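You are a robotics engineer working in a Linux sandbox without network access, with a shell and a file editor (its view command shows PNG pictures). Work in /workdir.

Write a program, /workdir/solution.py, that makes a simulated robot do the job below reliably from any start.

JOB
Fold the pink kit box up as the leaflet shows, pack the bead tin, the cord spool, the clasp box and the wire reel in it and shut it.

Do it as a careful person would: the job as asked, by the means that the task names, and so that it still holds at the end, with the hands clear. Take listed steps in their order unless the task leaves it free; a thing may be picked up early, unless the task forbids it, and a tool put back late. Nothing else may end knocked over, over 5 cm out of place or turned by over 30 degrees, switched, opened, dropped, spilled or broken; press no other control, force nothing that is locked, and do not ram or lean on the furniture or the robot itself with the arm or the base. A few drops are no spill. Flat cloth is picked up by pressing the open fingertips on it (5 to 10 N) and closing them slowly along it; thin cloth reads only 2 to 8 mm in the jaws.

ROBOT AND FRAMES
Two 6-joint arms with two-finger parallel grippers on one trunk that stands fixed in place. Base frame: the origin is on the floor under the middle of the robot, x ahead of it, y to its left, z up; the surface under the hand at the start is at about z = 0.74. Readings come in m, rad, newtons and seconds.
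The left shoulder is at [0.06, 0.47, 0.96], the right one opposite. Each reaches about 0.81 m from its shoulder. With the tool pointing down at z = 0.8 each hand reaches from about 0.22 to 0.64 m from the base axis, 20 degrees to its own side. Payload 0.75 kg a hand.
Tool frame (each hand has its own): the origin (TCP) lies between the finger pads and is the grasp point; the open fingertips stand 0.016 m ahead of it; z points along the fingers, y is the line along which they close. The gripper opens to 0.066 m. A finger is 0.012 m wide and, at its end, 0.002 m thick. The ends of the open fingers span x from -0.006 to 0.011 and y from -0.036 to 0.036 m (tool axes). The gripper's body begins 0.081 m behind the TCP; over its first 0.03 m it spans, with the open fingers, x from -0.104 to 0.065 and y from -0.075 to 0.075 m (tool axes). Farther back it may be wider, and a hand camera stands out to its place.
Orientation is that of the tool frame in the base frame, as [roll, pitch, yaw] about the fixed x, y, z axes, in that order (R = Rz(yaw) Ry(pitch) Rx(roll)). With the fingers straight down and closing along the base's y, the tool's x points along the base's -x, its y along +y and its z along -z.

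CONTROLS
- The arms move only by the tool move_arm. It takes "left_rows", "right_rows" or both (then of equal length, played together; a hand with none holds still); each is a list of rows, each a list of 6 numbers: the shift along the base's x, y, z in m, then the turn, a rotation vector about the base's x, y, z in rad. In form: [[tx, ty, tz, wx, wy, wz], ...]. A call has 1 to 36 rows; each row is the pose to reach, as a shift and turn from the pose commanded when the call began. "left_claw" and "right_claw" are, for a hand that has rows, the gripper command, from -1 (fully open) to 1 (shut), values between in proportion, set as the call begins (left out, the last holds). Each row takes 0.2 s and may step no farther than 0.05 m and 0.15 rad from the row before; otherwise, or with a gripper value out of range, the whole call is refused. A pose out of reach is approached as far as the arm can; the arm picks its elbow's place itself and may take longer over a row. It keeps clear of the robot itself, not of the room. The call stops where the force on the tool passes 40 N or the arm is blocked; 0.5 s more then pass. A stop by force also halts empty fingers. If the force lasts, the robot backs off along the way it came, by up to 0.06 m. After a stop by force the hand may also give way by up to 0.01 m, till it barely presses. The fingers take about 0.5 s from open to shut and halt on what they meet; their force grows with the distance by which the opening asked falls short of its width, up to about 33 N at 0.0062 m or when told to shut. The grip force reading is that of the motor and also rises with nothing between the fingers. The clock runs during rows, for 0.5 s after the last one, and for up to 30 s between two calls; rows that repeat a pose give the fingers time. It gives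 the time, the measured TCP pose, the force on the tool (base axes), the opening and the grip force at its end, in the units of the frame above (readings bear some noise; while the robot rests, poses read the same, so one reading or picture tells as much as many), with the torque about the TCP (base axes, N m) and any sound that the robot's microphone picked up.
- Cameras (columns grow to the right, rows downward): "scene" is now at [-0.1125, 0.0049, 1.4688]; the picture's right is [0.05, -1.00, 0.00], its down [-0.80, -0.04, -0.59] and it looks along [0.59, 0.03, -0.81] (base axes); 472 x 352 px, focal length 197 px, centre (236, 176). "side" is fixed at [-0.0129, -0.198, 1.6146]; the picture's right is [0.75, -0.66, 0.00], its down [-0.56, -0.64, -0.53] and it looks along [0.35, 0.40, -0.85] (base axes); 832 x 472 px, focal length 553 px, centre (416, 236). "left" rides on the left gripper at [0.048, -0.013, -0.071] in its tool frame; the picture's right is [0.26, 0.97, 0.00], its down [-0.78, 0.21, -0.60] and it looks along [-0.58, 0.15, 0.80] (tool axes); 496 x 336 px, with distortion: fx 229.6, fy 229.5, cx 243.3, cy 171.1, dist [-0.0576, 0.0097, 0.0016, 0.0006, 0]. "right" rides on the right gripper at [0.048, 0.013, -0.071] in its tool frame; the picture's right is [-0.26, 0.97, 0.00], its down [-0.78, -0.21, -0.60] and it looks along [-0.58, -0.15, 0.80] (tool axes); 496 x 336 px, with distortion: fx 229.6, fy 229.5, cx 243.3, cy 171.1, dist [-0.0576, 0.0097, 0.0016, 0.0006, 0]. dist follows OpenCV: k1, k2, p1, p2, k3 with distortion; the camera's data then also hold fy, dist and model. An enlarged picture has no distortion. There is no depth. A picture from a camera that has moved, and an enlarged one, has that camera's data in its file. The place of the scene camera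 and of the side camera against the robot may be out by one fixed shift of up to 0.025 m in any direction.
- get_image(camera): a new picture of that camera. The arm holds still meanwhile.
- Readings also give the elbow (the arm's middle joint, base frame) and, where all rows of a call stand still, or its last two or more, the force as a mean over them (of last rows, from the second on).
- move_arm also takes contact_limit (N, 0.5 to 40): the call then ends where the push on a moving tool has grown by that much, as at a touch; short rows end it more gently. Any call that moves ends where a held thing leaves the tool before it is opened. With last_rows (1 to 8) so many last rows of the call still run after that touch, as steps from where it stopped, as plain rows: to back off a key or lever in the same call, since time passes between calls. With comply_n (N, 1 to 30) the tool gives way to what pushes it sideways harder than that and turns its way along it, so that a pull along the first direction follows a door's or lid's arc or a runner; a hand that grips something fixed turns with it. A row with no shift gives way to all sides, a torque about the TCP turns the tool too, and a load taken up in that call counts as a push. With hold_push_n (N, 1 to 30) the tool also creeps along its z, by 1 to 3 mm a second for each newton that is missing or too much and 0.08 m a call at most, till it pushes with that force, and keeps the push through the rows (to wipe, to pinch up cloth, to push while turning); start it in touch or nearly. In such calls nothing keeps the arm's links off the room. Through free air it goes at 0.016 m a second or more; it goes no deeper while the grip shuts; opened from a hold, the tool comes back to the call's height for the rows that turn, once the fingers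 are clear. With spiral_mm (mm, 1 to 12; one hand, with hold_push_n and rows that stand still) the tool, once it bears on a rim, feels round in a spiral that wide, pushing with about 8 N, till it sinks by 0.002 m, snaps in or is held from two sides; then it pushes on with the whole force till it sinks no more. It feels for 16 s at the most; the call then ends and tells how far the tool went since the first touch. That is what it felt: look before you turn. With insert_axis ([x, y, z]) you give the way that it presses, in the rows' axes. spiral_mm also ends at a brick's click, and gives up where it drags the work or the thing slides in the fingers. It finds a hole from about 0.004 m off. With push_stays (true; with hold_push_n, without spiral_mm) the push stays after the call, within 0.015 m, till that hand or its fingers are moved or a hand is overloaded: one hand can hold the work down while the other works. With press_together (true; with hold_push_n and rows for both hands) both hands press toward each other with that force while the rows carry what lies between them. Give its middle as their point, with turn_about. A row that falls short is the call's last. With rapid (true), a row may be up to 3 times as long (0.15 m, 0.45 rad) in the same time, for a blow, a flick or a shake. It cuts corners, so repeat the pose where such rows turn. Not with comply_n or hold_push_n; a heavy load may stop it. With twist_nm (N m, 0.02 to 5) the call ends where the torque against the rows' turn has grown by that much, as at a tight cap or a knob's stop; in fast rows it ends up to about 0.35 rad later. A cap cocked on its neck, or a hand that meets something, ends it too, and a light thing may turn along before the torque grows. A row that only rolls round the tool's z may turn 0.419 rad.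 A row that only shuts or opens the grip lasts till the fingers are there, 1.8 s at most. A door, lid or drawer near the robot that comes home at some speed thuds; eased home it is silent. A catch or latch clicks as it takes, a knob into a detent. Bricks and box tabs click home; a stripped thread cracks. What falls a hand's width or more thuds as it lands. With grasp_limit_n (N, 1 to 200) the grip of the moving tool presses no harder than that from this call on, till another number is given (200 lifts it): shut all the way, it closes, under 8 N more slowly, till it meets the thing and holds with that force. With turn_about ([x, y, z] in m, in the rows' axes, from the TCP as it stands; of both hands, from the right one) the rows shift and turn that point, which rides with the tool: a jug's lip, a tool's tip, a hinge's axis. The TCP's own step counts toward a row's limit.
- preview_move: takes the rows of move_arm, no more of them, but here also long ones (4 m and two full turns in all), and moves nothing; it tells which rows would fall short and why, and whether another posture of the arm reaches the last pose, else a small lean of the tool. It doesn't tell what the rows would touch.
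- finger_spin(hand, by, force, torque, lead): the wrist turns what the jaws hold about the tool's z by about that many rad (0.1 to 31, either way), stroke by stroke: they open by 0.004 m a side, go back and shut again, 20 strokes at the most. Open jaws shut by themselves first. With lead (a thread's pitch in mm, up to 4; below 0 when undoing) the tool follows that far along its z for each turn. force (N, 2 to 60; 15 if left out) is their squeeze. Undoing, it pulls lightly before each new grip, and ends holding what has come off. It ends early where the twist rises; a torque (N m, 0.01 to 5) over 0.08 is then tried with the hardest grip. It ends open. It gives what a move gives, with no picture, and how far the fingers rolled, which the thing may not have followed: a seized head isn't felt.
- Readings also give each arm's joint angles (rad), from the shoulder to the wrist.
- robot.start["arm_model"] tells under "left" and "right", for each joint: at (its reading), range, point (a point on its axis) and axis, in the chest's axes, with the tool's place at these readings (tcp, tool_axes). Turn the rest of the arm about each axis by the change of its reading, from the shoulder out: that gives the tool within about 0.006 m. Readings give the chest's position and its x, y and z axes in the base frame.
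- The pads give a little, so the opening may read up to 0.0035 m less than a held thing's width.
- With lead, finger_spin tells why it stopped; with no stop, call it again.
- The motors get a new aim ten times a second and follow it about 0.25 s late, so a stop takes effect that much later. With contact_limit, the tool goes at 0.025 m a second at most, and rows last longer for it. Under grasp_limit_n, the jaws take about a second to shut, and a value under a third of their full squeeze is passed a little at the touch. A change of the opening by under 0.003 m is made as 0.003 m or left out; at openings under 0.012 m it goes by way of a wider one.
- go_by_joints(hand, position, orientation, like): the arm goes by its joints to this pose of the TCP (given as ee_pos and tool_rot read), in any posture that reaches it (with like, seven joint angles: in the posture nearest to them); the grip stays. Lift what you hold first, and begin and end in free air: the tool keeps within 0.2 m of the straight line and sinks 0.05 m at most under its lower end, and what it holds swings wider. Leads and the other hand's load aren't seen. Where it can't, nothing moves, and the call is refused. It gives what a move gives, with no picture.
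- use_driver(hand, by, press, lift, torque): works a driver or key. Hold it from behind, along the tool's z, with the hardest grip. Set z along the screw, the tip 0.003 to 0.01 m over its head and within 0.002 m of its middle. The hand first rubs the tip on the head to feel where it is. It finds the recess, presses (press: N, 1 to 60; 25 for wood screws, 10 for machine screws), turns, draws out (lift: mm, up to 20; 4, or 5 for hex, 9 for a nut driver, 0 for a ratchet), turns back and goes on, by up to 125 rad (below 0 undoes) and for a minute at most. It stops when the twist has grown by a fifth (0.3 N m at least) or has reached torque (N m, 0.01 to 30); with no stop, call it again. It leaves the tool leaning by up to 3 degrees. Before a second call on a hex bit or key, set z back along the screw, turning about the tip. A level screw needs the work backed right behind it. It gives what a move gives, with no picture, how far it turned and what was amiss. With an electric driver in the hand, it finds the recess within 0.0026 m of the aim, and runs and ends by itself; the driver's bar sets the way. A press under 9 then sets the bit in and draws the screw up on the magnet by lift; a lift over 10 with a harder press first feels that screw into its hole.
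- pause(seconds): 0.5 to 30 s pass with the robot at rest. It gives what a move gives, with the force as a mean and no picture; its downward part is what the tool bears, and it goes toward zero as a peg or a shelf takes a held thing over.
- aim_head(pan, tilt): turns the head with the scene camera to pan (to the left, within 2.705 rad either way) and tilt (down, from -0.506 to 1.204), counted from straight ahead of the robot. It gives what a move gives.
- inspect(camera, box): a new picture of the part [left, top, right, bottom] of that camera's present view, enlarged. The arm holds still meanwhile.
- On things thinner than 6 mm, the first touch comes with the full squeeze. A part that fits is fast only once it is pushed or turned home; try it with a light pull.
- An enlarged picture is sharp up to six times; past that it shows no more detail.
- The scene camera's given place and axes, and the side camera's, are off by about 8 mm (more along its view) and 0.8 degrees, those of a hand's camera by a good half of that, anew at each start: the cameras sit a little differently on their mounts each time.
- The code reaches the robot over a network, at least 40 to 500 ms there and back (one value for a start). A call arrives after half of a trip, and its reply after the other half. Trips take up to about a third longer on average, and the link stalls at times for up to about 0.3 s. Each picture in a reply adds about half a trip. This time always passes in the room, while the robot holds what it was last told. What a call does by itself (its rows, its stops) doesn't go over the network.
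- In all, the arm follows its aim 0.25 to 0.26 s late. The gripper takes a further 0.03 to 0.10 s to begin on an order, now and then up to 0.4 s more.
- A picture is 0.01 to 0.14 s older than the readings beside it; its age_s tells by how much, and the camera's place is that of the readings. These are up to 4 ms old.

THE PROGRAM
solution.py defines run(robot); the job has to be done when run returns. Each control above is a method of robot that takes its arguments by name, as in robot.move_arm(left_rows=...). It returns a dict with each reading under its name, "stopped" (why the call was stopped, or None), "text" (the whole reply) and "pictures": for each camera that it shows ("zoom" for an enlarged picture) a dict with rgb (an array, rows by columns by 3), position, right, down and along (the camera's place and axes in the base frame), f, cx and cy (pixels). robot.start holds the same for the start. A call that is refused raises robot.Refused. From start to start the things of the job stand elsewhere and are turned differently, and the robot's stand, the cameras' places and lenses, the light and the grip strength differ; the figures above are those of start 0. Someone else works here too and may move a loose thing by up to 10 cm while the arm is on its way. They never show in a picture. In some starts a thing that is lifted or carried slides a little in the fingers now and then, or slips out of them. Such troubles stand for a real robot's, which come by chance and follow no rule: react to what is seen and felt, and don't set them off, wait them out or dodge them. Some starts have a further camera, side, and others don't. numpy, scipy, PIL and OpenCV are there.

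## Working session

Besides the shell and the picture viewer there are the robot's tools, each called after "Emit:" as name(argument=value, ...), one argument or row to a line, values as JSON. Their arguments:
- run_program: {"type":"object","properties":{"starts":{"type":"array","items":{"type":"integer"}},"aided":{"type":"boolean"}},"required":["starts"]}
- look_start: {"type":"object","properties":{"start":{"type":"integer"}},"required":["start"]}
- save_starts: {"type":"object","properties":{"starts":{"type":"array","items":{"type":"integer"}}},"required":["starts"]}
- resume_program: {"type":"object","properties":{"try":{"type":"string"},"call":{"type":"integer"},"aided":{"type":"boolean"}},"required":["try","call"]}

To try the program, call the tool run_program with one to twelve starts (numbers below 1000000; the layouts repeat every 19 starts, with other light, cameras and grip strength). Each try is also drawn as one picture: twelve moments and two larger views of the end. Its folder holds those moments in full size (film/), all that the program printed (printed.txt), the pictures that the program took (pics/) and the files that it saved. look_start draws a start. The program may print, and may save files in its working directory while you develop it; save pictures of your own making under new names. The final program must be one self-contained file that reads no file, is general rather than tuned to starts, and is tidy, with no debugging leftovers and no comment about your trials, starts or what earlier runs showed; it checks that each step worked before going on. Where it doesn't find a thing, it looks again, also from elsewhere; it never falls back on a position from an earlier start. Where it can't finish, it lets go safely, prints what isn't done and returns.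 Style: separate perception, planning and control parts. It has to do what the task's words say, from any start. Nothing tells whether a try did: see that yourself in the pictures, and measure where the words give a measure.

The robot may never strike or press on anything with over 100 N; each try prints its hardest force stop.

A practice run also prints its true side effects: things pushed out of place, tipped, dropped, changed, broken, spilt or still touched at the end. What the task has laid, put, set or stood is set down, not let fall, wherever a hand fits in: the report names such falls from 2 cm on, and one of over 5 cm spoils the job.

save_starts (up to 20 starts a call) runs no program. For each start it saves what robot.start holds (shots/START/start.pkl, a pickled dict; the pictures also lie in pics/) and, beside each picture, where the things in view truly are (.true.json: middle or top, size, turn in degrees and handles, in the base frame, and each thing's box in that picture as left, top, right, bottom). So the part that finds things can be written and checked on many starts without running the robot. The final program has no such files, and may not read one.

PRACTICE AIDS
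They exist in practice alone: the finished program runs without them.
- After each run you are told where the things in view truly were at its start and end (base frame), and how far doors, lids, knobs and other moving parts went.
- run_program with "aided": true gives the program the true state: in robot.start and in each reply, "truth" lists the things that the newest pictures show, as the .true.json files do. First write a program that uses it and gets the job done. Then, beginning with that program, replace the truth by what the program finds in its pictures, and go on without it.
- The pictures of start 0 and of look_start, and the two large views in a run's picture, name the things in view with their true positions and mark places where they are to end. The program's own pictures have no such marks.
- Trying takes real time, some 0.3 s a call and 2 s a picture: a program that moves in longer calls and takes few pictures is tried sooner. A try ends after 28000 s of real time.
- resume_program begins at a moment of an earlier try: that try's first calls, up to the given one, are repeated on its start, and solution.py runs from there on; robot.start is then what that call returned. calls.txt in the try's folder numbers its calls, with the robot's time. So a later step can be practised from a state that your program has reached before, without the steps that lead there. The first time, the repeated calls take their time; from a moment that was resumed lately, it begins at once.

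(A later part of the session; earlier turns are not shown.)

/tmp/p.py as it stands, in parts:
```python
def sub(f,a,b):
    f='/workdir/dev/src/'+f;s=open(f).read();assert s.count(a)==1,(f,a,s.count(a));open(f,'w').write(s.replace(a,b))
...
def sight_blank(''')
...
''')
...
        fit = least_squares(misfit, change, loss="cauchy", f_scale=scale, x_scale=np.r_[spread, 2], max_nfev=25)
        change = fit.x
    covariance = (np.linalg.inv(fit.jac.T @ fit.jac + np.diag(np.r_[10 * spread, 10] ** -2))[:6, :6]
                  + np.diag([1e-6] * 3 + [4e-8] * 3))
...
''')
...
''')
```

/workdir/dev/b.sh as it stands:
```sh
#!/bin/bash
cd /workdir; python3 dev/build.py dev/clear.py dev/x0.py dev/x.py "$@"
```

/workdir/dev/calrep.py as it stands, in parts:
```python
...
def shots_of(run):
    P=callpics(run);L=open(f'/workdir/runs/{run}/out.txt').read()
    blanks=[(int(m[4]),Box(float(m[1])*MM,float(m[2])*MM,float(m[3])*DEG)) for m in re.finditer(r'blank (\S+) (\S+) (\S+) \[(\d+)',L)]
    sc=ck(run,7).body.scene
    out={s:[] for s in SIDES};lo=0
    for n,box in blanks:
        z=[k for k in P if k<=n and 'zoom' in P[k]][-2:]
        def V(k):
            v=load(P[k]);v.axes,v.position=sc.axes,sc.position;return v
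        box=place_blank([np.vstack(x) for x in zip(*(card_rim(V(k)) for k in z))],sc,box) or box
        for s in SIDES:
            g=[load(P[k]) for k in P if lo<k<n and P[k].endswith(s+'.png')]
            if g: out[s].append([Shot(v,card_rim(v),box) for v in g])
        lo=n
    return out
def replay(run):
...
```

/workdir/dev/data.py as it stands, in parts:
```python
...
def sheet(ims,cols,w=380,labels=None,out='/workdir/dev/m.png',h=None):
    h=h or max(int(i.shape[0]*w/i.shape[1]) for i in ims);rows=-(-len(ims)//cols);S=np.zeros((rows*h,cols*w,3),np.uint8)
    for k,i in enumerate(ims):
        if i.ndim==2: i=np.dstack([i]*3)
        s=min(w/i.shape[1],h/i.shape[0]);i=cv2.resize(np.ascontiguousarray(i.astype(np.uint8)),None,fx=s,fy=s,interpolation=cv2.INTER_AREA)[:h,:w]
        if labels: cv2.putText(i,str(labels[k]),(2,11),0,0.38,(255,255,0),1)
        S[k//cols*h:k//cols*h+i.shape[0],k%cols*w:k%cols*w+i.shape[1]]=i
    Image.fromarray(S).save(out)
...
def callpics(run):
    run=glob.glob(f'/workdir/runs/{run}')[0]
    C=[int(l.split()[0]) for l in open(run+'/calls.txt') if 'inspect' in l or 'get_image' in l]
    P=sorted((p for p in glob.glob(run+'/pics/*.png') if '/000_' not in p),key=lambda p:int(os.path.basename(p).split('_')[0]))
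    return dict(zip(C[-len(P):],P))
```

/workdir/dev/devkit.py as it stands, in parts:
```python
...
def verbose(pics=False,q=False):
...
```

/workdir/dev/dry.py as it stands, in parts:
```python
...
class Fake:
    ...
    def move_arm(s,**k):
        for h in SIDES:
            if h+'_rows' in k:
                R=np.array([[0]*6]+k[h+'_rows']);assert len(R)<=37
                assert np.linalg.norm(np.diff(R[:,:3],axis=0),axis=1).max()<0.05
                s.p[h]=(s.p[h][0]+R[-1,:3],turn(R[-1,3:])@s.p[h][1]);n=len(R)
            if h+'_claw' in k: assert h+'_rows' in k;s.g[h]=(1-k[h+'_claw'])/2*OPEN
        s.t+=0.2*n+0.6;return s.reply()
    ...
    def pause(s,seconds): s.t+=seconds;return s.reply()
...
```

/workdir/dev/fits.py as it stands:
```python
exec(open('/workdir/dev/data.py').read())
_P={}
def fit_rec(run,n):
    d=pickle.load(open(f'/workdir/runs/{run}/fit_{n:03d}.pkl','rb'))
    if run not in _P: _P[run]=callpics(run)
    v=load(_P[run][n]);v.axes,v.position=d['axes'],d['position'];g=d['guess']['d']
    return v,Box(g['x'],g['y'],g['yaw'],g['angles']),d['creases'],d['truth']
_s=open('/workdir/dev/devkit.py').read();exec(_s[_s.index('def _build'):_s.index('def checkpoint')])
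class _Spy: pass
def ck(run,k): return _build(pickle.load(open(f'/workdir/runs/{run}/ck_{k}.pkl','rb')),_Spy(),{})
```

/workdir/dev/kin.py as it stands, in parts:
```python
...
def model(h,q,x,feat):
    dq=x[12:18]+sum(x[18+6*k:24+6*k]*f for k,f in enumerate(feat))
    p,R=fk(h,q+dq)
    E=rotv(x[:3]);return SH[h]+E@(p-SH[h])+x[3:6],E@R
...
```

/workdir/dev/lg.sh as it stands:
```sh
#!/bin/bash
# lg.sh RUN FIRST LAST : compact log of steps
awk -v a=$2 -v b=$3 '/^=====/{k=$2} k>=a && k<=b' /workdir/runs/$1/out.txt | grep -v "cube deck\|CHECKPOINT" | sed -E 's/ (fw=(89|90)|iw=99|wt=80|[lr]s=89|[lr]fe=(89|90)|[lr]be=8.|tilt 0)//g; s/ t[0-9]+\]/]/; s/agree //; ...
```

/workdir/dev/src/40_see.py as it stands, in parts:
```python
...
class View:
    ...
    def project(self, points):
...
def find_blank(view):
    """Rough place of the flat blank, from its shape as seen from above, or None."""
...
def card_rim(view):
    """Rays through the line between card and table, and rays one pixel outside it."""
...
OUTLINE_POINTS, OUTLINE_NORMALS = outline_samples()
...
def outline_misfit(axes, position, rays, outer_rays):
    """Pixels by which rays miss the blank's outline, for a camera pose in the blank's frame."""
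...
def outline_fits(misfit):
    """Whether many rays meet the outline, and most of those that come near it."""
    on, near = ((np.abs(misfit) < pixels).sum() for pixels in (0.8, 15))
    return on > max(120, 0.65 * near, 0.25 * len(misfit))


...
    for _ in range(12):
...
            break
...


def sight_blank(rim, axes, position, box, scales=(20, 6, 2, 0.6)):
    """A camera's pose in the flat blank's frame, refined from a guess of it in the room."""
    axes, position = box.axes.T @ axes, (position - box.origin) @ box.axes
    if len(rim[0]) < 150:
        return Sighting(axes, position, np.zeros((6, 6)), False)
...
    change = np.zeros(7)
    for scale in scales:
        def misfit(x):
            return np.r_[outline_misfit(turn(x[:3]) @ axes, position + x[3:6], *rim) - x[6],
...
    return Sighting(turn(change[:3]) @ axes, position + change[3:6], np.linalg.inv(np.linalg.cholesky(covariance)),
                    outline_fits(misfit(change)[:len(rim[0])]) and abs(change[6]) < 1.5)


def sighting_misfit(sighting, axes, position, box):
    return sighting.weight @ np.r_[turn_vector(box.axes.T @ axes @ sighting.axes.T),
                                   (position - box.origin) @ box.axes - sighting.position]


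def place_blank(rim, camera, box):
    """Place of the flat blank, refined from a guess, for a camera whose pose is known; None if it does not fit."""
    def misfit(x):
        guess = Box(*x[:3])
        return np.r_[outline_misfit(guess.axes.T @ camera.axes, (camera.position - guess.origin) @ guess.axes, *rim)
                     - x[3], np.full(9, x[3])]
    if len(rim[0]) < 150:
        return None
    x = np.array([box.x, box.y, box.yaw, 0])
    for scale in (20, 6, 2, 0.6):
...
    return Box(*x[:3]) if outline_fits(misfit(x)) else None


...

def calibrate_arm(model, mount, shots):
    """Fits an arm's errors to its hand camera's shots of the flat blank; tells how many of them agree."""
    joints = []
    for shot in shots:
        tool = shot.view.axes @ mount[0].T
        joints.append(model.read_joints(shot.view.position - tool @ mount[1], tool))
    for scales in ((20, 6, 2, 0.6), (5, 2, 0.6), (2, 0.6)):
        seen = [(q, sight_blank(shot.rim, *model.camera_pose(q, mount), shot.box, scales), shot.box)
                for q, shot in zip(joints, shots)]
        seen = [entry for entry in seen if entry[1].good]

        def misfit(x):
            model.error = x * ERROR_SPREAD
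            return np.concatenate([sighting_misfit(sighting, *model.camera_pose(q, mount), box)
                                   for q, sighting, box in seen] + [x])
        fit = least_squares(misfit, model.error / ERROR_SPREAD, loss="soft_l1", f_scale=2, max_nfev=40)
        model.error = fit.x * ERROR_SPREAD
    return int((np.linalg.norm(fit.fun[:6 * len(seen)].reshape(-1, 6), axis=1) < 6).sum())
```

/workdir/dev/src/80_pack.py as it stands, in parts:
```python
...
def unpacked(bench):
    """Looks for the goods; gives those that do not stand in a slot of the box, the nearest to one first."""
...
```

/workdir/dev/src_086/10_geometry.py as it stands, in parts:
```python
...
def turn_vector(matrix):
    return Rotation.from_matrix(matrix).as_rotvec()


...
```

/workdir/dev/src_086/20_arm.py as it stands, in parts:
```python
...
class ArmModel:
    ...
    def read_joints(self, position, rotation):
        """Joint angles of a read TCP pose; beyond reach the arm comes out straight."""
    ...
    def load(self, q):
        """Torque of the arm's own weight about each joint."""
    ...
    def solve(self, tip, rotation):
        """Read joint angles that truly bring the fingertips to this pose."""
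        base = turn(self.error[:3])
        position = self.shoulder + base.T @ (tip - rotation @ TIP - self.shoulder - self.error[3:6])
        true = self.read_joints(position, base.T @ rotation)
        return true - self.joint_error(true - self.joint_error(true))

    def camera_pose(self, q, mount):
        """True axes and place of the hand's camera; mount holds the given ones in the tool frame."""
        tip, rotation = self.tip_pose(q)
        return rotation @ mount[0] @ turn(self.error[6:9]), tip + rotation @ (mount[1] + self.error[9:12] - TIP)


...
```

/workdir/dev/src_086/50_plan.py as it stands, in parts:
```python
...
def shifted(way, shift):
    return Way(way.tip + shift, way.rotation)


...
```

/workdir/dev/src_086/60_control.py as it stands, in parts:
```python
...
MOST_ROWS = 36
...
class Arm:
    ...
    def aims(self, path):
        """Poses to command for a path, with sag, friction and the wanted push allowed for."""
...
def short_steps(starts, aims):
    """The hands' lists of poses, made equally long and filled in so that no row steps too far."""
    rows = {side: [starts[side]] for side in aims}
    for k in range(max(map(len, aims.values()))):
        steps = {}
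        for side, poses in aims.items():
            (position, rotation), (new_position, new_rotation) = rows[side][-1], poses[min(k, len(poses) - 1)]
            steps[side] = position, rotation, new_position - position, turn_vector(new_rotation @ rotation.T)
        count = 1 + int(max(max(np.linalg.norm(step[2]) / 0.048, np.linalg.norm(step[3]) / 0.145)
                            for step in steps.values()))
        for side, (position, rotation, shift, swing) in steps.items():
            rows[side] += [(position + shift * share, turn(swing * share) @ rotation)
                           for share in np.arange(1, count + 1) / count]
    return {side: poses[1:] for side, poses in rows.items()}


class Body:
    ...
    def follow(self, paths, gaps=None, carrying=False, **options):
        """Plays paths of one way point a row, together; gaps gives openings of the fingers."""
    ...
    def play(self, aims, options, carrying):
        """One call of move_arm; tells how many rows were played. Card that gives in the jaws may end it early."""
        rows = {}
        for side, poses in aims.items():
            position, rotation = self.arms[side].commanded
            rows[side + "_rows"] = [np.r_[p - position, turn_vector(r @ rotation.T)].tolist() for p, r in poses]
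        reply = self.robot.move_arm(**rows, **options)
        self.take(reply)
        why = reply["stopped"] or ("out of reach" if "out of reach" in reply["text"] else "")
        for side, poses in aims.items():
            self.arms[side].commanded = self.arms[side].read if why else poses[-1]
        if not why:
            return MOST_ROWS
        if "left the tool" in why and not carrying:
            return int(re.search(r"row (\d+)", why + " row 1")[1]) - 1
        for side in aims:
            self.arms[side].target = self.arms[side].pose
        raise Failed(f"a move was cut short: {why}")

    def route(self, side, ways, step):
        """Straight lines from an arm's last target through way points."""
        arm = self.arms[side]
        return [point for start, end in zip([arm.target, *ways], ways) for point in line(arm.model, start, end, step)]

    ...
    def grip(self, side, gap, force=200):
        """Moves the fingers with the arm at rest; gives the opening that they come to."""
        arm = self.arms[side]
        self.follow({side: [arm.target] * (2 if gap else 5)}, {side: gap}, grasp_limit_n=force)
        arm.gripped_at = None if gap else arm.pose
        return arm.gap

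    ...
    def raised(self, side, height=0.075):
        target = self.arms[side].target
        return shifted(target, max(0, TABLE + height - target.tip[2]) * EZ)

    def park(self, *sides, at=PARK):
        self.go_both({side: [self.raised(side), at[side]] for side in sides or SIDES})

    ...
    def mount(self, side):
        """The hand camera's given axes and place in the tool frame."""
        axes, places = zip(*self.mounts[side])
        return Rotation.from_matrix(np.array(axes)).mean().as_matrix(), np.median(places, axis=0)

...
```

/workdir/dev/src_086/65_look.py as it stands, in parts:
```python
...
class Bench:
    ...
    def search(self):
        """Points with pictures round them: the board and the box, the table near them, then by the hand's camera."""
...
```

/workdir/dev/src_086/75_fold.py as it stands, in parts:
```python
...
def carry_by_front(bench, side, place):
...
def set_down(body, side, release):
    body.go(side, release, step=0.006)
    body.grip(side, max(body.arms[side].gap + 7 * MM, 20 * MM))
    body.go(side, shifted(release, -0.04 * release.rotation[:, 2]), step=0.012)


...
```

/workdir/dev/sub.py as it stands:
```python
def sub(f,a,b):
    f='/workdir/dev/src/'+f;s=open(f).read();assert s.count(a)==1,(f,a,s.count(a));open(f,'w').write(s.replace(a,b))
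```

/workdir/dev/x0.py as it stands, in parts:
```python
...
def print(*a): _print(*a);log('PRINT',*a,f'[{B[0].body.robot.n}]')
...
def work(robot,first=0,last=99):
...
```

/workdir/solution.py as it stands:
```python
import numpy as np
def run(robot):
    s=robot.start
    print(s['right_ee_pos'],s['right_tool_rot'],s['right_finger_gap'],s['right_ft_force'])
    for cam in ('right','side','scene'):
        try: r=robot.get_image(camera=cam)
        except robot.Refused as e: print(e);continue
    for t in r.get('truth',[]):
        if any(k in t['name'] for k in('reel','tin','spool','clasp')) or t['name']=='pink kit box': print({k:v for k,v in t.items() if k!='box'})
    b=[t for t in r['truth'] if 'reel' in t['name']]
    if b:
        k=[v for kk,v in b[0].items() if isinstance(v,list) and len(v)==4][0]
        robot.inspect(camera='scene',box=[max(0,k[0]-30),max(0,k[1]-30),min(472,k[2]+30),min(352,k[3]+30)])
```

```bash
cd /workdir && grep -c "finally" dev/src/80_pack.py; grep -c "def robust_fit" dev/src/40_see.py; cat dev/sub.py - > /tmp/p.py <<'E'
sub('40_see.py','''def sight_blank(''','''def robust_fit(misfit, x, spread, scale):
    """Least squares in which a misfit counts the less the more it passes scale; also gives the information matrix."""
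    for _ in range(12):
        here = misfit(x)
        changes = np.column_stack([misfit(x + step) - here for step in np.diag(spread * 1e-5)])
        weights = (np.abs(changes).max(1) < 0.01) / (1 + (here / scale) ** 2)
        slopes = changes * 1e5
        information = slopes.T * weights @ slopes + 0.01 * np.eye(len(x))
        step = np.linalg.solve(information, -slopes.T @ (weights * here))
        x = x + step * spread
        if np.median(np.abs(slopes @ step)) < 0.005 * scale:
            break
    return x, information / np.outer(spread, spread)


def sight_blank(''')
sub('40_see.py','''    spread = np.array([0.05] * 3 + [0.02] * 3)
''','''    spread = np.array([0.05] * 3 + [0.02] * 3 + [1])
''')
sub('40_see.py','''x[:6] / spread * scale, np.full(9, x[6] * scale / 2)]
        fit = least_squares(misfit, change, loss="cauchy", f_scale=scale, x_scale=np.r_[spread, 2], max_nfev=25)
        change = fit.x
    covariance = (np.linalg.inv(fit.jac.T @ fit.jac + np.diag(np.r_[10 * spread, 10] ** -2))[:6, :6]
                  + np.diag([1e-6] * 3 + [4e-8] * 3))
''','''(x / spread)[:6] * scale, np.full(9, x[6] * scale / 2)]
        change, information = robust_fit(misfit, change, spread, scale)
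    covariance = np.linalg.inv(information)[:6, :6] + np.diag([1e-6] * 3 + [4e-8] * 3)
''')
sub('40_see.py','outline_fits(fit.fun[:len(rim[0])])','outline_fits(misfit(change)[:len(rim[0])])')
sub('40_see.py','''        x = least_squares(misfit, x, loss="cauchy", f_scale=scale, x_scale=[0.01, 0.01, 0.05, 1], max_nfev=25).x
''','''        x, _ = robust_fit(misfit, x, np.array([0.01, 0.01, 0.05, 1]), scale)
''')
E
python3 /tmp/p.py && python3 dev/calrep.py 075_start11 079_start10 086_start303 086_start305
```

```text
1
0
075_start11 3/5 10/13 d0.1 8s | 3/5 7/10 15/18 d0.0 10s |
079_start10 0/5 0/10 13/18 d0.2 16s | 0/5 13/13 d0.0 8s |
086_start303 3/5 9/10 12/18 d0.8 13s | 5/5 11/13 d0.0 6s |
086_start305 3/5 8/10 15/18 d0.1 13s | 4/5 12/13 d0.0 7s |
```

```bash
cd /workdir && cat > /tmp/a.py <<'E'
__name__='x';exec(open('/workdir/dev/calrep.py').read())
ims=[];lab=[]
for run in('079_start10','086_start303','086_start305'):
    b=ck(run,7);S=shots_of(run);s='left';m=b.body.arms[s].model;mount=b.body.mount(s)
    for k,shot in enumerate(sum(S[s],[])):
        tool=shot.view.axes@mount[0].T;q=m.read_joints(shot.view.position-tool@mount[1],tool)
        g=sight_blank(shot.rim,*m.camera_pose(q,mount),shot.box,(2,.6))
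        e=outline_misfit(g.axes,g.position,*shot.rim);d=np.linalg.norm(sighting_misfit(g,*m.camera_pose(q,mount),shot.box))
        if not g.good or d>6:
            print(run,k,g.good,[int((np.abs(e)<p).sum()) for p in(.8,15,1e9)],round(d,1))
            v=shot.view;im=np.clip(v.rgb,0,255).astype(np.uint8).copy();v.axes,v.position=np.eye(3),np.zeros(3)
            for p,x in zip(v.project(shot.rim[0]),e): cv2.circle(im,tuple(int(a) for a in p),1,(0,0,255) if abs(x)<1.3 else (255,255,0),-1)
            ims.append(im);lab.append(f'{run} {k}')
sheet(ims[:12],4,300,lab)
E
python3 /tmp/a.py
```

```text
079_start10 0 False [30, 443, 661] 78.4
079_start10 3 False [0, 10, 797] 177.3
079_start10 4 False [18, 177, 406] 19.9
079_start10 8 False [0, 188, 428] 174.5
079_start10 13 False [0, 108, 797] 319.6
086_start303 2 False [4, 482, 832] 19.6
086_start303 3 False [0, 286, 662] 272.7
086_start303 7 True [445, 755, 1055] 8.8
086_start303 10 False [0, 580, 858] 380.9
086_start303 13 False [2, 361, 664] 124.5
086_start303 16 False [0, 514, 675] 75.4
086_start305 4 False [0, 67, 566] 502.7
086_start305 8 False [15, 523, 778] 99.7
086_start305 15 False [0, 0, 686] 146.8
```

View /workdir/dev/m.png

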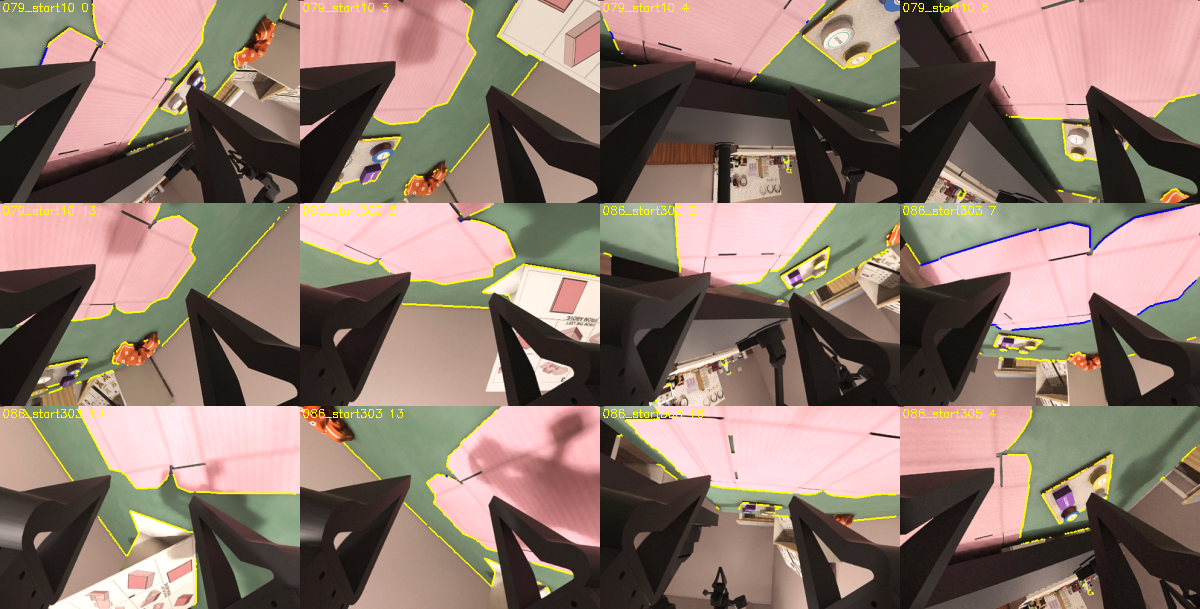

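```bash
cd /workdir && cat dev/sub.py - > /tmp/p.py <<'E'
sub('40_see.py','''weights = (np.abs(changes).max(1) < 0.01) / (1 + (here / scale) ** 2)''','''weights = (np.abs(changes).max(1) < 0.01) / (1 + (here / scale) ** 2 / 2) ** 2''')
E
python3 /tmp/p.py && python3 /tmp/a.py; python3 dev/calrep.py 075_start11 079_start10 086_start303 086_start305
```

```text
075_start11 5/5 12/13 d0.2 6s | 5/5 10/10 18/18 d0.2 9s |
079_start10 5/5 10/10 18/18 d0.1 11s | 5/5 13/13 d0.0 5s |
086_start303 5/5 10/10 18/18 d0.3 10s | 5/5 13/13 d0.2 4s |
086_start305 5/5 10/10 18/18 d0.2 9s | 5/5 13/13 d0.2 5s |Traceback (most recent call last):
  File "/tmp/a.py", line 14, in <module>
    sheet(ims[:12],4,300,lab)
    ~~~~~^^^^^^^^^^^^^^^^^^^^
  File "<string>", line 21, in sheet
ValueError: max() iterable argument is empty
```

```bash
cd /workdir && cat > /tmp/b.py <<'E'
__name__='x';exec(open('/workdir/dev/calrep.py').read())
for run in sys.argv[1:]:
    try:
        P=callpics(run);sc=ck(run,7).body.scene;K=sorted(P)
        v=load(P[K[0]]);box=find_blank(v)
        g=sight_blank([np.vstack(x) for x in zip(*(card_rim(load(P[k])) for k in K[1:3]))],v.axes,v.position,box)
        ax,po=box.axes@g.axes,box.origin+box.axes@g.position
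        L=open(f'/workdir/runs/{run}/out.txt').read();D=[]
        def V(k):
            v=load(P[k]);v.axes,v.position=sc.axes,sc.position;return v
        for m in re.finditer(r'blank (\S+) (\S+) (\S+) \[(\d+)',L):
            z=[k for k in P if k<=int(m[4]) and 'zoom' in P[k]][-2:]
            r=place_blank([np.vstack(x) for x in zip(*(card_rim(V(k)) for k in z))],sc,find_blank(V(z[0]-1)))
            D.append(np.hypot(r.x/MM-float(m[1]),r.y/MM-float(m[2])) if r else 99)
        print(g.good,f'cam {np.linalg.norm(po-sc.position)/MM:.1f} blank {max(D):.1f}',end=' ');replay(run)
    except Exception as e: print(run,repr(e))
E
R=($(ls -d runs/07[5-9]_*/ck_7.pkl runs/086_*/ck_7.pkl | cut -d/ -f2 | while read r; do grep -q "===== 0" runs/$r/out.txt && echo $r; done)); n=${#R[@]}; echo $n
(OMP_NUM_THREADS=1 python3 /tmp/b.py ${R[@]:0:n/2} > /tmp/o1 & OMP_NUM_THREADS=1 python3 /tmp/b.py ${R[@]:n/2} > /tmp/o2; wait); cat /tmp/o1 /tmp/o2 | sed 's/ [0-9]*s |/ |/g; s/_start/:/'
```

```text
24
True cam 0.0 blank 0.1 075:0 5/5 13/13 d0.2 | 5/5 13/13 d0.1 |
True cam 0.2 blank 0.0 075:11 5/5 12/13 d0.2 | 5/5 10/10 18/18 d0.2 |
True cam 0.1 blank 0.1 075:14 5/5 13/13 d1.3 | 5/5 13/13 d0.3 |
True cam 0.0 blank 0.1 075:15 5/5 13/13 d0.2 | 3/5 10/10 18/18 d0.6 |
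True cam 18.7 blank 0.0 075:18 5/5 13/13 d0.9 | 5/5 13/13 d0.1 |
True cam 0.3 blank 0.1 075:4 5/5 13/13 d0.1 | 5/5 13/13 d0.2 |
True cam 0.1 blank 0.1 079:10 5/5 10/10 18/18 d0.1 | 5/5 13/13 d0.0 |
True cam 0.2 blank 0.0 079:108 5/5 13/13 d0.3 | 5/5 13/13 d0.1 |
True cam 0.2 blank 0.1 079:12 5/5 12/13 d0.4 | 5/5 13/13 d0.3 |
True cam 0.9 blank 0.0 079:120 5/5 13/13 d0.9 | 5/5 13/13 d0.2 |
True cam 0.2 blank 0.0 079:128 0/5 0/10 0/18 d54.2 | 5/5 12/13 d0.5 |
True cam 1.2 blank 0.1 079:16 5/5 13/13 d0.3 | 5/5 13/13 d0.5 |
True cam 0.2 blank 0.1 079:17 5/5 13/13 d0.2 | 5/5 13/13 d0.4 |
True cam 18.6 blank 0.0 079:2 5/5 13/13 d0.5 | 5/5 13/13 d0.2 |
True cam 0.2 blank 0.2 079:5 5/5 13/13 d0.9 | 5/5 13/13 d0.1 |
True cam 0.4 blank 0.1 079:9 5/5 13/13 d0.4 | 5/5 13/13 d0.3 |
True cam 0.2 blank 0.1 086:118 5/5 13/13 d0.4 | 5/5 13/13 d0.2 |
True cam 17.9 blank 0.0 086:212 5/5 13/13 d0.1 | 5/5 13/13 d0.2 |
True cam 0.3 blank 0.1 086:303 5/5 10/10 18/18 d0.3 | 5/5 13/13 d0.2 |
True cam 0.0 blank 0.1 086:304 5/5 13/13 d0.3 | 14/15 21/23 d0.3 |
True cam 0.0 blank 0.0 086:305 5/5 10/10 18/18 d0.2 | 5/5 13/13 d0.2 |
True cam 0.3 blank 0.1 086:308 5/5 12/13 d0.7 | 5/5 13/13 d0.1 |
True cam 0.4 blank 0.1 086:312 5/5 13/13 d0.3 | 5/5 13/13 d0.6 |
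True cam 0.2 blank 0.1 086:315 5/5 13/13 d0.2 | 5/5 13/13 d0.1 |
```

```bash
cd /workdir && cat > /tmp/c.py <<'E'
__name__='x';exec(open('/workdir/dev/calrep.py').read())
for run in('075_start18','079_start2','086_start212'):
    P=callpics(run);sc=ck(run,7).body.scene;K=sorted(P)
    v=load(P[K[0]]);box=find_blank(v)
    g=sight_blank([np.vstack(x) for x in zip(*(card_rim(load(P[k])) for k in K[1:3]))],v.axes,v.position,box)
    m=re.search(r'blank (\S+) (\S+) (\S+) \[(\d+)',open(f'/workdir/runs/{run}/out.txt').read());o=Box(float(m[1])*MM,float(m[2])*MM,float(m[3])*DEG)
    print(run,K[:8],round(box.x,3),round(box.y,3),round(box.yaw/DEG),m[0],g.position/MM,(sc.position-o.origin)@o.axes/MM)
run='079_start128';b=ck(run,7);S=shots_of(run);s='left';m=b.body.arms[s].model;mount=b.body.mount(s);good=m.error.copy()
for k,shot in enumerate(sum(S[s],[])[:10]):
    tool=shot.view.axes@mount[0].T;q=m.read_joints(shot.view.position-tool@mount[1],tool)
    m.error=good;a=m.camera_pose(q,mount);m.error=good*0;z=m.camera_pose(q,mount)
    print(k,f'{np.linalg.norm(turn_vector(a[0]@z[0].T))/DEG:.1f}deg {np.linalg.norm(a[1]-z[1])/MM:.0f}mm',[int(sight_blank(shot.rim,*z,shot.box,sc).good) for sc in((20,6,2,.6),(20,20,10,6,2,.6),(50,20,6,2,.6),(40,20,10,5,2,.6))])
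E
python3 /tmp/c.py; dev/lg.sh 079_start128 1 1 | grep "^cal" | cut -c1-20
```

```text
075_start18 [4, 5, 6, 8, 9, 10, 11, 12] 0.355 -0.05 30 blank 354.8 -50.1 30.0 [27 [-376.8   279.79  726.78] [-380.52  295.35  717.23]
079_start2 [4, 5, 6, 8, 9, 10, 11, 12] 0.35 0.15 12 blank 350.0 145.0 15.0 [27 [-480.38  -40.55  735.  ] [-486.64  -24.83  724.83]
086_start212 [4, 5, 6, 8, 9, 10, 11, 12] 0.405 0.135 21 blank 405.0 130.0 21.0 [28 [-497.86   55.76  717.36] [-503.88   73.06  707.34]
0 1.6deg 48mm [1, 0, 0, 0]
1 1.7deg 55mm [0, 0, 1, 0]
2 1.0deg 52mm [0, 0, 0, 0]
3 1.7deg 51mm [0, 0, 0, 0]
4 1.1deg 51mm [0, 0, 0, 0]
5 1.9deg 50mm [0, 0, 0, 0]
6 1.8deg 57mm [0, 0, 0, 0]
7 0.9deg 47mm [0, 0, 0, 0]
8 1.8deg 49mm [0, 0, 0, 0]
9 1.5deg 52mm [0, 0, 0, 0]
cal left 3 5 [-0.2 0
cal left 6 10 [ 0.2 
```

```bash
cd /workdir && grep -c "def rough_shift" dev/src/40_see.py; cat dev/sub.py - > /tmp/p.py <<'E'
sub('40_see.py','''def calibrate_arm(''','''def rough_shift(cameras, shots):
    """The one level shift of all cameras that lays most of their shots' rims near the blank's outline."""
    shifts = 8 * MM * np.mgrid[-11:12, -11:12].reshape(2, -1).T
    score = -np.linalg.norm(shifts, axis=1)
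    for (axes, position), shot in zip(cameras, shots):
        rays = shot.rim[0][::5] @ axes.T
        hits = position[:2] + rays[:, :2] * (FLOOR - position[2]) / np.minimum(rays[:, 2:], -0.05)
        flat = (hits + shifts[:, None] - shot.box.origin[:2]) @ shot.box.axes[:2, :2]
        score += np.exp(-(OUTLINE_POINTS.query(flat, distance_upper_bound=0.03)[0] / 0.012) ** 2).sum(1)
    return shifts[score.argmax()]


def calibrate_arm(''')
sub('40_see.py','''    for scales in ((20, 6, 2, 0.6), (5, 2, 0.6), (2, 0.6)):''','''    model.error[3:5] += rough_shift([model.camera_pose(q, mount) for q in joints], shots)
    for scales in ((20, 6, 2, 0.6), (5, 2, 0.6), (2, 0.6)):''')
E
python3 /tmp/p.py; grep -n "error" dev/src/20_arm.py
R=($(ls -d runs/07[1-9]_*/ck_7.pkl runs/086_*/ck_7.pkl | cut -d/ -f2 | while read r; do grep -q "===== 0" runs/$r/out.txt && echo $r; done)); n=${#R[@]}; echo $n
(OMP_NUM_THREADS=1 python3 dev/calrep.py ${R[@]:0:n/2} > /tmp/o1 2>&1 & OMP_NUM_THREADS=1 python3 dev/calrep.py ${R[@]:n/2} > /tmp/o2 2>&1; wait); cat /tmp/o1 /tmp/o2 | sed 's/ [0-9]*s |/ |/g; s/_start/:/; s#5/5 13/13#ok#g' | tr '\n' ' '
```

```text
0
13:# and for each joint an offset, a flex under load and an error of scale.
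25:        self.error = np.zeros(len(ERROR_SPREAD))
71:    def joint_error(self, q):
73:        return self.error[12:18] + self.error[18:24] * self.load(q) + self.error[24:30] * (q - usual)
77:        position, rotation = self.read_pose(q + self.joint_error(q))
78:        base = turn(self.error[:3])
79:        return self.shoulder + self.error[3:6] + base @ (position + rotation @ TIP - self.shoulder), base @ rotation
83:        base = turn(self.error[:3])
84:        position = self.shoulder + base.T @ (tip - rotation @ TIP - self.shoulder - self.error[3:6])
86:        return true - self.joint_error(true - self.joint_error(true))
91:        return rotation @ mount[0] @ turn(self.error[6:9]), tip + rotation @ (mount[1] + self.error[9:12] - TIP)
25
071:18 5/5 10/10 18/18 d0.5 | ok d0.3 | 075:0 ok d0.2 | ok d0.1 | 075:11 5/5 12/13 d0.2 | 5/5 10/10 18/18 d0.2 | 075:14 ok d1.3 | ok d0.3 | 075:15 ok d0.2 | 5/5 10/10 18/18 d0.6 | 075:18 ok d0.9 | ok d0.1 | 075:4 ok d0.1 | ok d0.2 | 079:10 5/5 10/10 18/18 d0.1 | ok d0.0 | 079:108 ok d0.3 | ok d0.1 | 079:12 5/5 12/13 d0.4 | ok d0.3 | 079:120 ok d0.9 | ok d0.2 | 079:128 5/5 10/10 18/18 d0.4 | 5/5 12/13 d0.5 | 079:16 ok d0.3 | ok d0.5 | 079:17 ok d0.2 | ok d0.4 | 079:2 ok d0.5 | ok d0.2 | 079:5 ok d0.9 | ok d0.1 | 079:9 ok d0.4 | ok d0.3 | 086:118 ok d0.4 | ok d0.2 | 086:212 ok d0.1 | ok d0.2 | 086:303 5/5 10/10 18/18 d0.3 | ok d0.2 | 086:304 ok d0.3 | 14/15 21/23 d0.3 | 086:305 5/5 10/10 18/18 d0.2 | ok d0.2 | 086:308 5/5 12/13 d0.7 | ok d0.1 | 086:312 ok d0.3 | ok d0.6 | 086:315 ok d0.2 | ok d0.1 | 
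```

```bash
cd /workdir
cat > dev/x.py <<'E'
def main(robot):
    N=[0];g0,p0=plan_grasp,put
    def g(*a):
        way,w=g0(*a)
        return (shifted(way,0.011*EZ) if N[0]==0 else way),w
    def p(bench,name,width,slot):
        N[0]+=1;body=bench.body;log('PUT',N[0],name)
        if N[0]==3:
            body.go('right',body.raised('right',CARRY_HEIGHT),step=0.012);keep=bench.box
            set_down(body,'left',carry_by_front(bench,'left',(0.39,0.06,-20)));body.park('left');bench.box=keep
        if N[0]==5:
            body.go('right',body.raised('right',CARRY_HEIGHT),step=0.012)
            t=body.arms['right'].target;body.go('right',shifted(t,0.09*EY),step=0.025)
            try: body.go('right',shifted(t,0.17*EY),step=0.025,gap=width+8*MM)
            except Failed: pass
            keep=body.arms['right'].gripped_at;body.grip('right',SHUT,16);body.arms['right'].gripped_at=keep
        return p0(bench,name,width,slot)
    globals().update(plan_grasp=g,put=p)
    work(robot,17)
E
dev/b.sh runs/086_start118/ck_17.pkl && python3 -c "import ast;ast.parse(open('/workdir/solution.py').read());print('ok')"
```

```text
ok
```

Emit:
resume_program(
  try="086_start118",
  call=439,
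  aided=true,
)

```text
start 118: the program ran to its end; ended at 1124 s after 197 calls; force stops 0; side effects: none; picture: runs/088_start118/film.png
truly, at the start (base frame, m): pink kit box middle [0.353, -0.049, 0.741], turned -80.0 degrees; bead tin middle [0.499, -0.306, 0.759], turned -88.0 degrees; pink kit box inside top [0.354, -0.048, 0.743], turned -80.0 degrees; cord spool middle [0.495, -0.226, 0.759], turned -88.0 degrees; clasp box middle [0.415, -0.229, 0.759], turned -88.0 degrees; wire reel middle [0.419, -0.309, 0.758], turned -88.0 degrees; pink kit box front wall middle [0.259, -0.065, 0.741], turned to -0.0 degrees (shut 90.0, open 0.0); pink kit box wall top middle [0.232, -0.07, 0.741], turned to -0.0 degrees (shut 90.0, open 0.0); pink kit box left front ear middle [0.237, 0.043, 0.741], turned to -0.0 degrees (shut 90.0, open 0.0); pink kit box left side middle [0.333, 0.06, 0.741], turned to 0.0 degrees (shut 90.0, open 0.0); pink kit box inner wall middle [0.206, -0.075, 0.741], turned to -0.0 degrees (shut 90.0, open 0.0); pink kit box right front ear middle [0.276, -0.174, 0.741], turned to -0.0 degrees (shut 90.0, open 0.0); pink kit box right side middle [0.372, -0.157, 0.741], turned to 0.0 degrees (shut 90.0, open 0.0); pink kit box back wall middle [0.446, -0.032, 0.741], turned to -0.0 degrees (shut 90.0, open 0.0); pink kit box left back ear middle [0.426, 0.076, 0.741], turned to 0.0 degrees (shut 90.0, open 0.0); goods board middle [0.457, -0.268, 0.745], turned -88.0 degrees
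truly, at the end (base frame, m): pink kit box middle [0.347, 0.029, 0.741], turned 2.0 degrees; bead tin middle [0.379, 0.01, 0.752], turned 8.0 degrees; pink kit box inside top [0.347, 0.031, 0.743], turned 2.0 degrees; cord spool middle [0.38, 0.063, 0.752], turned 3.0 degrees; clasp box middle [0.311, 0.061, 0.752], turned 93.0 degrees; wire reel middle [0.316, 0.007, 0.751], turned 4.0 degrees; pink kit box left back ear middle [0.284, 0.096, 0.765], turned to 89.5 degrees (shut 90.0, open 0.0); pink kit box back wall middle [0.344, 0.102, 0.765], turned to 87.3 degrees (shut 90.0, open 0.0); pink kit box right back ear middle [0.405, 0.1, 0.765], turned to 89.5 degrees (shut 90.0, open 0.0); pink kit box lid middle [0.347, 0.036, 0.789], turned to 92.6 degrees (shut 90.0, open 0.0); pink kit box left lid wing middle [0.265, 0.031, 0.771], turned to 89.3 degrees (shut 90.0, open 0.0); pink kit box left side middle [0.26, 0.026, 0.765], turned to 89.2 degrees (shut 90.0, open 0.0); pink kit box right lid wing middle [0.429, 0.036, 0.771], turned to 88.8 degrees (shut 90.0, open 0.0); goods board middle [0.455, -0.277, 0.745], turned -89.0 degrees; pink kit box right side middle [0.434, 0.032, 0.765], turned to 89.2 degrees (shut 90.0, open 0.0); pink kit box wall top middle [0.349, -0.039, 0.789], turned to 80.4 degrees (shut 90.0, open 0.0)
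truly, parts that move: pink kit box front wall turns from 90 (shut) to 0 (open) degrees: -0 at the start, -0 to 90.8 on the way, 89.5 at the end; pink kit box wall top turns from 90 (shut) to 0 (open) degrees: -0 at the start, -0.1 to 98.5 on the way, 80.4 at the end; pink kit box left front ear turns from 90 (shut) to 0 (open) degrees: -0 at the start, -27.9 to 151.1 on the way, 89.6 at the end; pink kit box left side turns from 90 (shut) to 0 (open) degrees: 0 at the start, -0.2 to 146.4 on the way, 89.2 at the end; pink kit box inner wall turns from 90 (shut) to 0 (open) degrees: -0 at the start, -0 to 108.3 on the way, 98.8 at the end; pink kit box right front ear turns from 90 (shut) to 0 (open) degrees: -0 at the start, -30.5 to 149.4 on the way, 89.6 at the end; pink kit box right side turns from 90 (shut) to 0 (open) degrees: 0 at the start, 0 to 147.3 on the way, 89.2 at the end; pink kit box back wall turns from 90 (shut) to 0 (open) degrees: -0 at the start, -1.6 to 90.6 on the way, 87.3 at the end
Trouble trying to pack the bead tin, the cord spool, the clasp box, the wire reel: the box has moved out of reach
Trouble trying to pack the bead tin, the cord spool, the clasp box, the wire reel: the bead tin slipped
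DONE
```

```bash
cd /workdir && dev/lg.sh 088_start118 17 17 | grep -v "^box\|^board" | sed 's/array//g' | cut -c1-130; echo; dev/lg.sh 086_start303 13 13 | head -14; grep -l "front wall was missed" runs/*/out.txt runs/*/printed.txt | cut -d/ -f2 | sort -u | tr '\n' ' '
```

```text
===== 17 pack the bead tin, the cord spool, the clasp box, the wire reel [439]
goods (([ 87., -394., 10.]), 0) (([ 5., -315., 10.]), -90) (([ 86., -314., 10.]), 0) (([ 6., -394., 10.]), 0) 
below clasp box [ 5. -316.] 0.83
grip right 32.8 [448]
PUT 1 clasp box
goods (([ 88., -396., 10.]), 0) (([29., 35., 3.]), 0) (([ 86., -316., 10.]), 0) (([ 7., -396., 10.]), 0) [459]
below cord spool [ 86. -317.] 0.85
grip right 38.9 [464]
PUT 2 cord spool
goods (([ 88., -395., 10.]), 0) (([29., 35., 3.]), 0) (([ 29., -32., 3.]), 0) (([ 7., -395., 10.]), 0) [475]
below wire reel [ 7. -397.] 0.98
grip right 42.8 [480]
PUT 3 wire reel
grip left 8.6 [485]
PRINT Trouble trying to pack the bead tin, the cord spool, the clasp box, the wire reel: the box has moved out of reach [495]
grip left 8.6 [511]
goods (([ 90., -397., 10.]), 0) (([30., 34., 3.]), 0) (([ 30., -33., 3.]), 0) (([ 8., -400., 10.]), 0) [519]
below wire reel [ 9. -402.] 0.98
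grip right 42.8 [524]
PUT 4 wire reel
goods (([ 90., -396., 10.]), 0) (([30., 34., 3.]), 0) (([ 30., -33., 3.]), 0) (([-23., 31., 3.]), 0) [535]
below bead tin [ 90. -397.] 0.9
grip right 41.8 [540]
PUT 5 bead tin
grip right 0.0 [544]
PRINT Trouble trying to pack the bead tin, the cord spool, the clasp box, the wire reel: the bead tin slipped [546]
goods (([ 100., -304., 10.]), 0) (([30., 34., 3.]), 0) (([ 30., -33., 3.]), 0) (([-23., 31., 3.]), 0) [557]
below bead tin [ 100. -305.] 0.91
grip right 41.8 [562]
PUT 6 bead tin
goods (([-22., -31., 3.]), 0) (([30., 34., 3.]), 0) (([ 30., -33., 3.]), 0) (([-23., 31., 3.]), 0) [573]

===== 13 fold the lid's flap up [346]
box 405 -13 -2.6 0.88 err [ 0.4 -1. ] -0.2 [348]
grip left 0.0 [350]
PRINT Trouble trying to fold the lid's flap up: the front wall was missed [350]
box 405 -13 -2.5 0.88 lf:3 err [ 0.1 -0.4] -0.1 [357]
box 405 -13 -2.6 0.90 err [ 0.4 -1. ] -0.2 [359]
grip left 8.4 [361]
box 318 24 -24.8 0.76 err [ 3.7 -1.3] 0.1 [371] tilt 2
press left z7.3
box 318 26 -25.6 0.87 lf:23 err [ 1.3 -0.5] -0.5 [376] lf=14
box 317 27 -25.9 0.87 lf:57 err [ 0.4 -0.5] -0.0 [386]
079_start10 080_start216 086_start303 
```

```bash
cd /workdir && for r in runs/079_* runs/086_*; do echo -n "$(basename $r):$(grep -c 'left the tool' $r/out.txt) "; done; echo; for r in 079_start10 086_start303; do grep -n ">>" runs/$r/out.txt | grep -v "click" | cut -c1-260 | head -5; done; dev/lg.sh 086_start303 12 12 | cut -c1-110
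```

```text
079_start10:1 079_start108:0 079_start12:0 079_start120:0 079_start128:0 079_start16:1 079_start17:0 079_start2:0 079_start5:0 079_start9:0 086_start118:0 086_start212:0 086_start303:1 086_start304:0 086_start305:0 086_start308:0 086_start312:0 086_start315:0 
114:   >> 320 stopped in row 2 (right hand): the held thing left the tool; the commanded pose is now the measured one
114:   >> 333 stopped in row 2 (right hand): the held thing left the tool; the commanded pose is now the measured one
===== 12 roll the inner wall over and lock it [311]
box 399 -18 -2.6 0.88 err [ 2. -0.2] -0.0 [313] fw=51 iw=1 lfe=92 ls=80 rfe=94 rs=82 wt=1
box 400 -19 -3.0 0.75 err [ 1.9 -0.9] -0.4 [321] fw=51 iw=1 lfe=92 ls=87 rfe=94 rs=87 wt=1
 !! uneasy left [-0.72, 1.2, 0.66, -0.57, 1.37, -0.49] 2 of 3 call 323 press<g<hold_down<roll_front
 !! uneasy left [-0.72, 1.21, 0.63, -0.58, 1.39, -0.5] 3 of 3 call 324 press<g<hold_down<roll_front
 !! uneasy left [-0.72, 1.2, 0.65, -0.57, 1.37, -0.49] 1 of 1 call 325 press<g<hold_down<roll_front
press left z5.6
box 400 -19 -3.0 0.88 fw:51 ls:85 rs:86 err [ 2. -0.3] -0.4 [326] fw=50 iw=1 lfe=92 ls=87 rfe=94 rs=87 wt=1
 >> 333 stopped in row 2 (right hand): the held thing left the tool; the commanded pose is now the measured on
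grip right 18.4 [336]
grip right 17.8 [340]
 >> 341 heard: click, click
 !! uneasy left [-0.72, 1.19, 0.65, -0.56, 1.37, -0.48] 2 of 5 call 344 unpress<roll_front<work<run
box 406 -13 -2.6 0.87 err [ 0.9 -0.6] -0.3 [346]
```

```bash
cd /workdir && cat > solution.py <<'E'
def run(robot):
    def show(w,r): print(w,r['left_ee_pos'],r['left_ft_force'],r.get('stopped'))
    show('start',robot.start)
    show('pause',robot.pause(seconds=1))
    show('up',robot.move_arm(left_rows=[[0,0,0.01*k,0,0,0] for k in (1,2,3,4,5,6,6,6)]))
E
grep -n "^press left\|CHECKPOINT 12" runs/086_start303/out.txt | sed -n '1,12p' | tr '\n' ' '
```

```text
20:press left z4.3 right z3.6 25:press left z4.3 right z3.3 53:press left z4.4 90:press left z4.2 101:press left z6.0 105:CHECKPOINT 12 call 311 112:press left z5.6 129:press left z7.3 137:press left z6.8 158:press left z6.0 
```

Emit:
resume_program(
  try="086_start303",
  call=333,
)

```text
start 303: the program ran to its end; ended at 655 s after 2 calls; force stops 0; side effects: kit board was pushed out of place; kit box front is still touched; kit box inner is still touched; picture: runs/089_start303/film.png
truly, at the start (base frame, m): pink kit box middle [0.343, -0.031, 0.741], turned -59.0 degrees; bead tin middle [0.384, -0.364, 0.759], turned -99.0 degrees; pink kit box inside top [0.345, -0.031, 0.743], turned -59.0 degrees; cord spool middle [0.396, -0.285, 0.759], turned -99.0 degrees; clasp box middle [0.317, -0.273, 0.759], turned -99.0 degrees; wire reel middle [0.305, -0.352, 0.758], turned -99.0 degrees; pink kit box front wall middle [0.261, -0.08, 0.741], turned to -0.0 degrees (shut 90.0, open 0.0); pink kit box wall top middle [0.238, -0.094, 0.741], turned to -0.0 degrees (shut 90.0, open 0.0); pink kit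 box inner wall middle [0.216, -0.107, 0.741], turned to -0.0 degrees (shut 90.0, open 0.0); pink kit box left front ear middle [0.203, 0.013, 0.741], turned to -0.0 degrees (shut 90.0, open 0.0); pink kit box left side middle [0.287, 0.063, 0.741], turned to 0.0 degrees (shut 90.0, open 0.0); pink kit box right front ear middle [0.316, -0.176, 0.741], turned to -0.0 degrees (shut 90.0, open 0.0); pink kit box right side middle [0.4, -0.126, 0.741], turned to 0.0 degrees (shut 90.0, open 0.0); pink kit box back wall middle [0.425, 0.017, 0.741], turned to -0.0 degrees (shut 90.0, open 0.0); goods board middle [0.35, -0.319, 0.745], turned -99.0 degrees; pink kit box left back ear middle [0.369, 0.111, 0.741], turned to 0.0 degrees (shut 90.0, open 0.0)
truly, at the end (base frame, m): pink kit box middle [0.402, -0.008, 0.741], turned -95.0 degrees; bead tin middle [0.415, -0.427, 0.759], turned -99.0 degrees; pink kit box inside top [0.404, -0.008, 0.743], turned -95.0 degrees; cord spool middle [0.427, -0.348, 0.759], turned -99.0 degrees; clasp box middle [0.348, -0.336, 0.759], turned -99.0 degrees; wire reel middle [0.336, -0.415, 0.758], turned -99.0 degrees; pink kit box wall top middle [0.335, -0.002, 0.788], turned to 97.8 degrees (shut 90.0, open 0.0); pink kit box inner wall middle [0.348, -0.003, 0.767], turned to 55.3 degrees (shut 90.0, open 0.0); pink kit box front wall middle [0.331, -0.002, 0.765], turned to 90.5 degrees (shut 90.0, open 0.0); pink kit box right front ear middle [0.33, -0.059, 0.765], turned to 90.7 degrees (shut 90.0, open 0.0); pink kit box left back ear middle [0.478, 0.046, 0.765], turned to 84.4 degrees (shut 90.0, open 0.0); pink kit box left front ear middle [0.34, 0.055, 0.765], turned to 90.3 degrees (shut 90.0, open 0.0); pink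 kit box left side middle [0.41, 0.078, 0.765], turned to 90.6 degrees (shut 90.0, open 0.0); pink kit box right side middle [0.395, -0.094, 0.765], turned to 90.6 degrees (shut 90.0, open 0.0); pink kit box right back ear middle [0.466, -0.073, 0.765], turned to 89.1 degrees (shut 90.0, open 0.0); pink kit box back wall middle [0.497, -0.016, 0.742], turned to 0.0 degrees (shut 90.0, open 0.0)
truly, parts that move: pink kit box front wall turns from 90 (shut) to 0 (open) degrees: -0 at the start, -0 to 92 on the way, 90.5 at the end; pink kit box wall top turns from 90 (shut) to 0 (open) degrees: -0 at the start, -0 to 98.5 on the way, 97.8 at the end; pink kit box inner wall turns from 90 (shut) to 0 (open) degrees: -0 at the start, -0 to 55.5 on the way, 55.3 at the end; pink kit box left front ear turns from 90 (shut) to 0 (open) degrees: -0 at the start, -27.9 to 156.8 on the way, 90.3 at the end; pink kit box left side turns from 90 (shut) to 0 (open) degrees: 0 at the start, -0.4 to 146.2 on the way, 90.6 at the end; pink kit box right front ear turns from 90 (shut) to 0 (open) degrees: -0 at the start, -29.8 to 160 on the way, 90.7 at the end; pink kit box right side turns from 90 (shut) to 0 (open) degrees: 0 at the start, 0 to 147.1 on the way, 90.6 at the end; pink kit box back wall turns from 90 (shut) to 0 (open) degrees: -0 at the start, -0.5 to 2.2 on the way, 0 at the end
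start [0.4276, 0.0058, 0.7631] [-2.1, 3.0, 2.4] stopped in row 2 (right hand): the held thing left the tool; the commanded pose is now the measured one
pause [0.4276, 0.0057, 0.7634] [-2.4, 2.3, 1.0] None
up [0.4263, 0.0078, 0.81] [1.5, -1.8, -2.4] None
```

```bash
cd /workdir && grep -h "out of reach, approached" runs/086_start118/out.txt | head -1 | cut -c1-400; cat dev/sub.py - > /tmp/p.py <<'E'
sub('60_control.py','''        for side, poses in aims.items():
            self.arms[side].commanded = self.arms[side].read if why else poses[-1]
        if not why:
            return MOST_ROWS
        if "left the tool" in why and not carrying:
            return''','''        if not why:
            for side, poses in aims.items():
                self.arms[side].commanded = poses[-1]
            return MOST_ROWS
        # A stop sets the commands of both arms to their readings, which takes a resting arm's push away.
        for arm in self.arms.values():
            arm.commanded = arm.read
        if "left the tool" in why and not carrying:
            for side in self.arms.keys() - aims.keys():
                rest = self.arms[side].target
                self.follow({side: [rest._replace(force=rest.force * share) for share in (0.4, 0.7, 1)]}, carrying=True)
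            return''')
E
python3 /tmp/p.py
cat > dev/x.py <<'E'
def main(robot):
    verbose();work(robot,12,14)
E
dev/b.sh runs/086_start303/ck_12.pkl && python3 -c "import ast;ast.parse(open('/workdir/solution.py').read());print('ok')"
```

```text
   >> 492 right hand out of reach, approached as far as the arm can: row 9 (row 9: joint 2 at its end (1 is at the shoulder); short by 0.004 m and 0.0 rad)
ok
```

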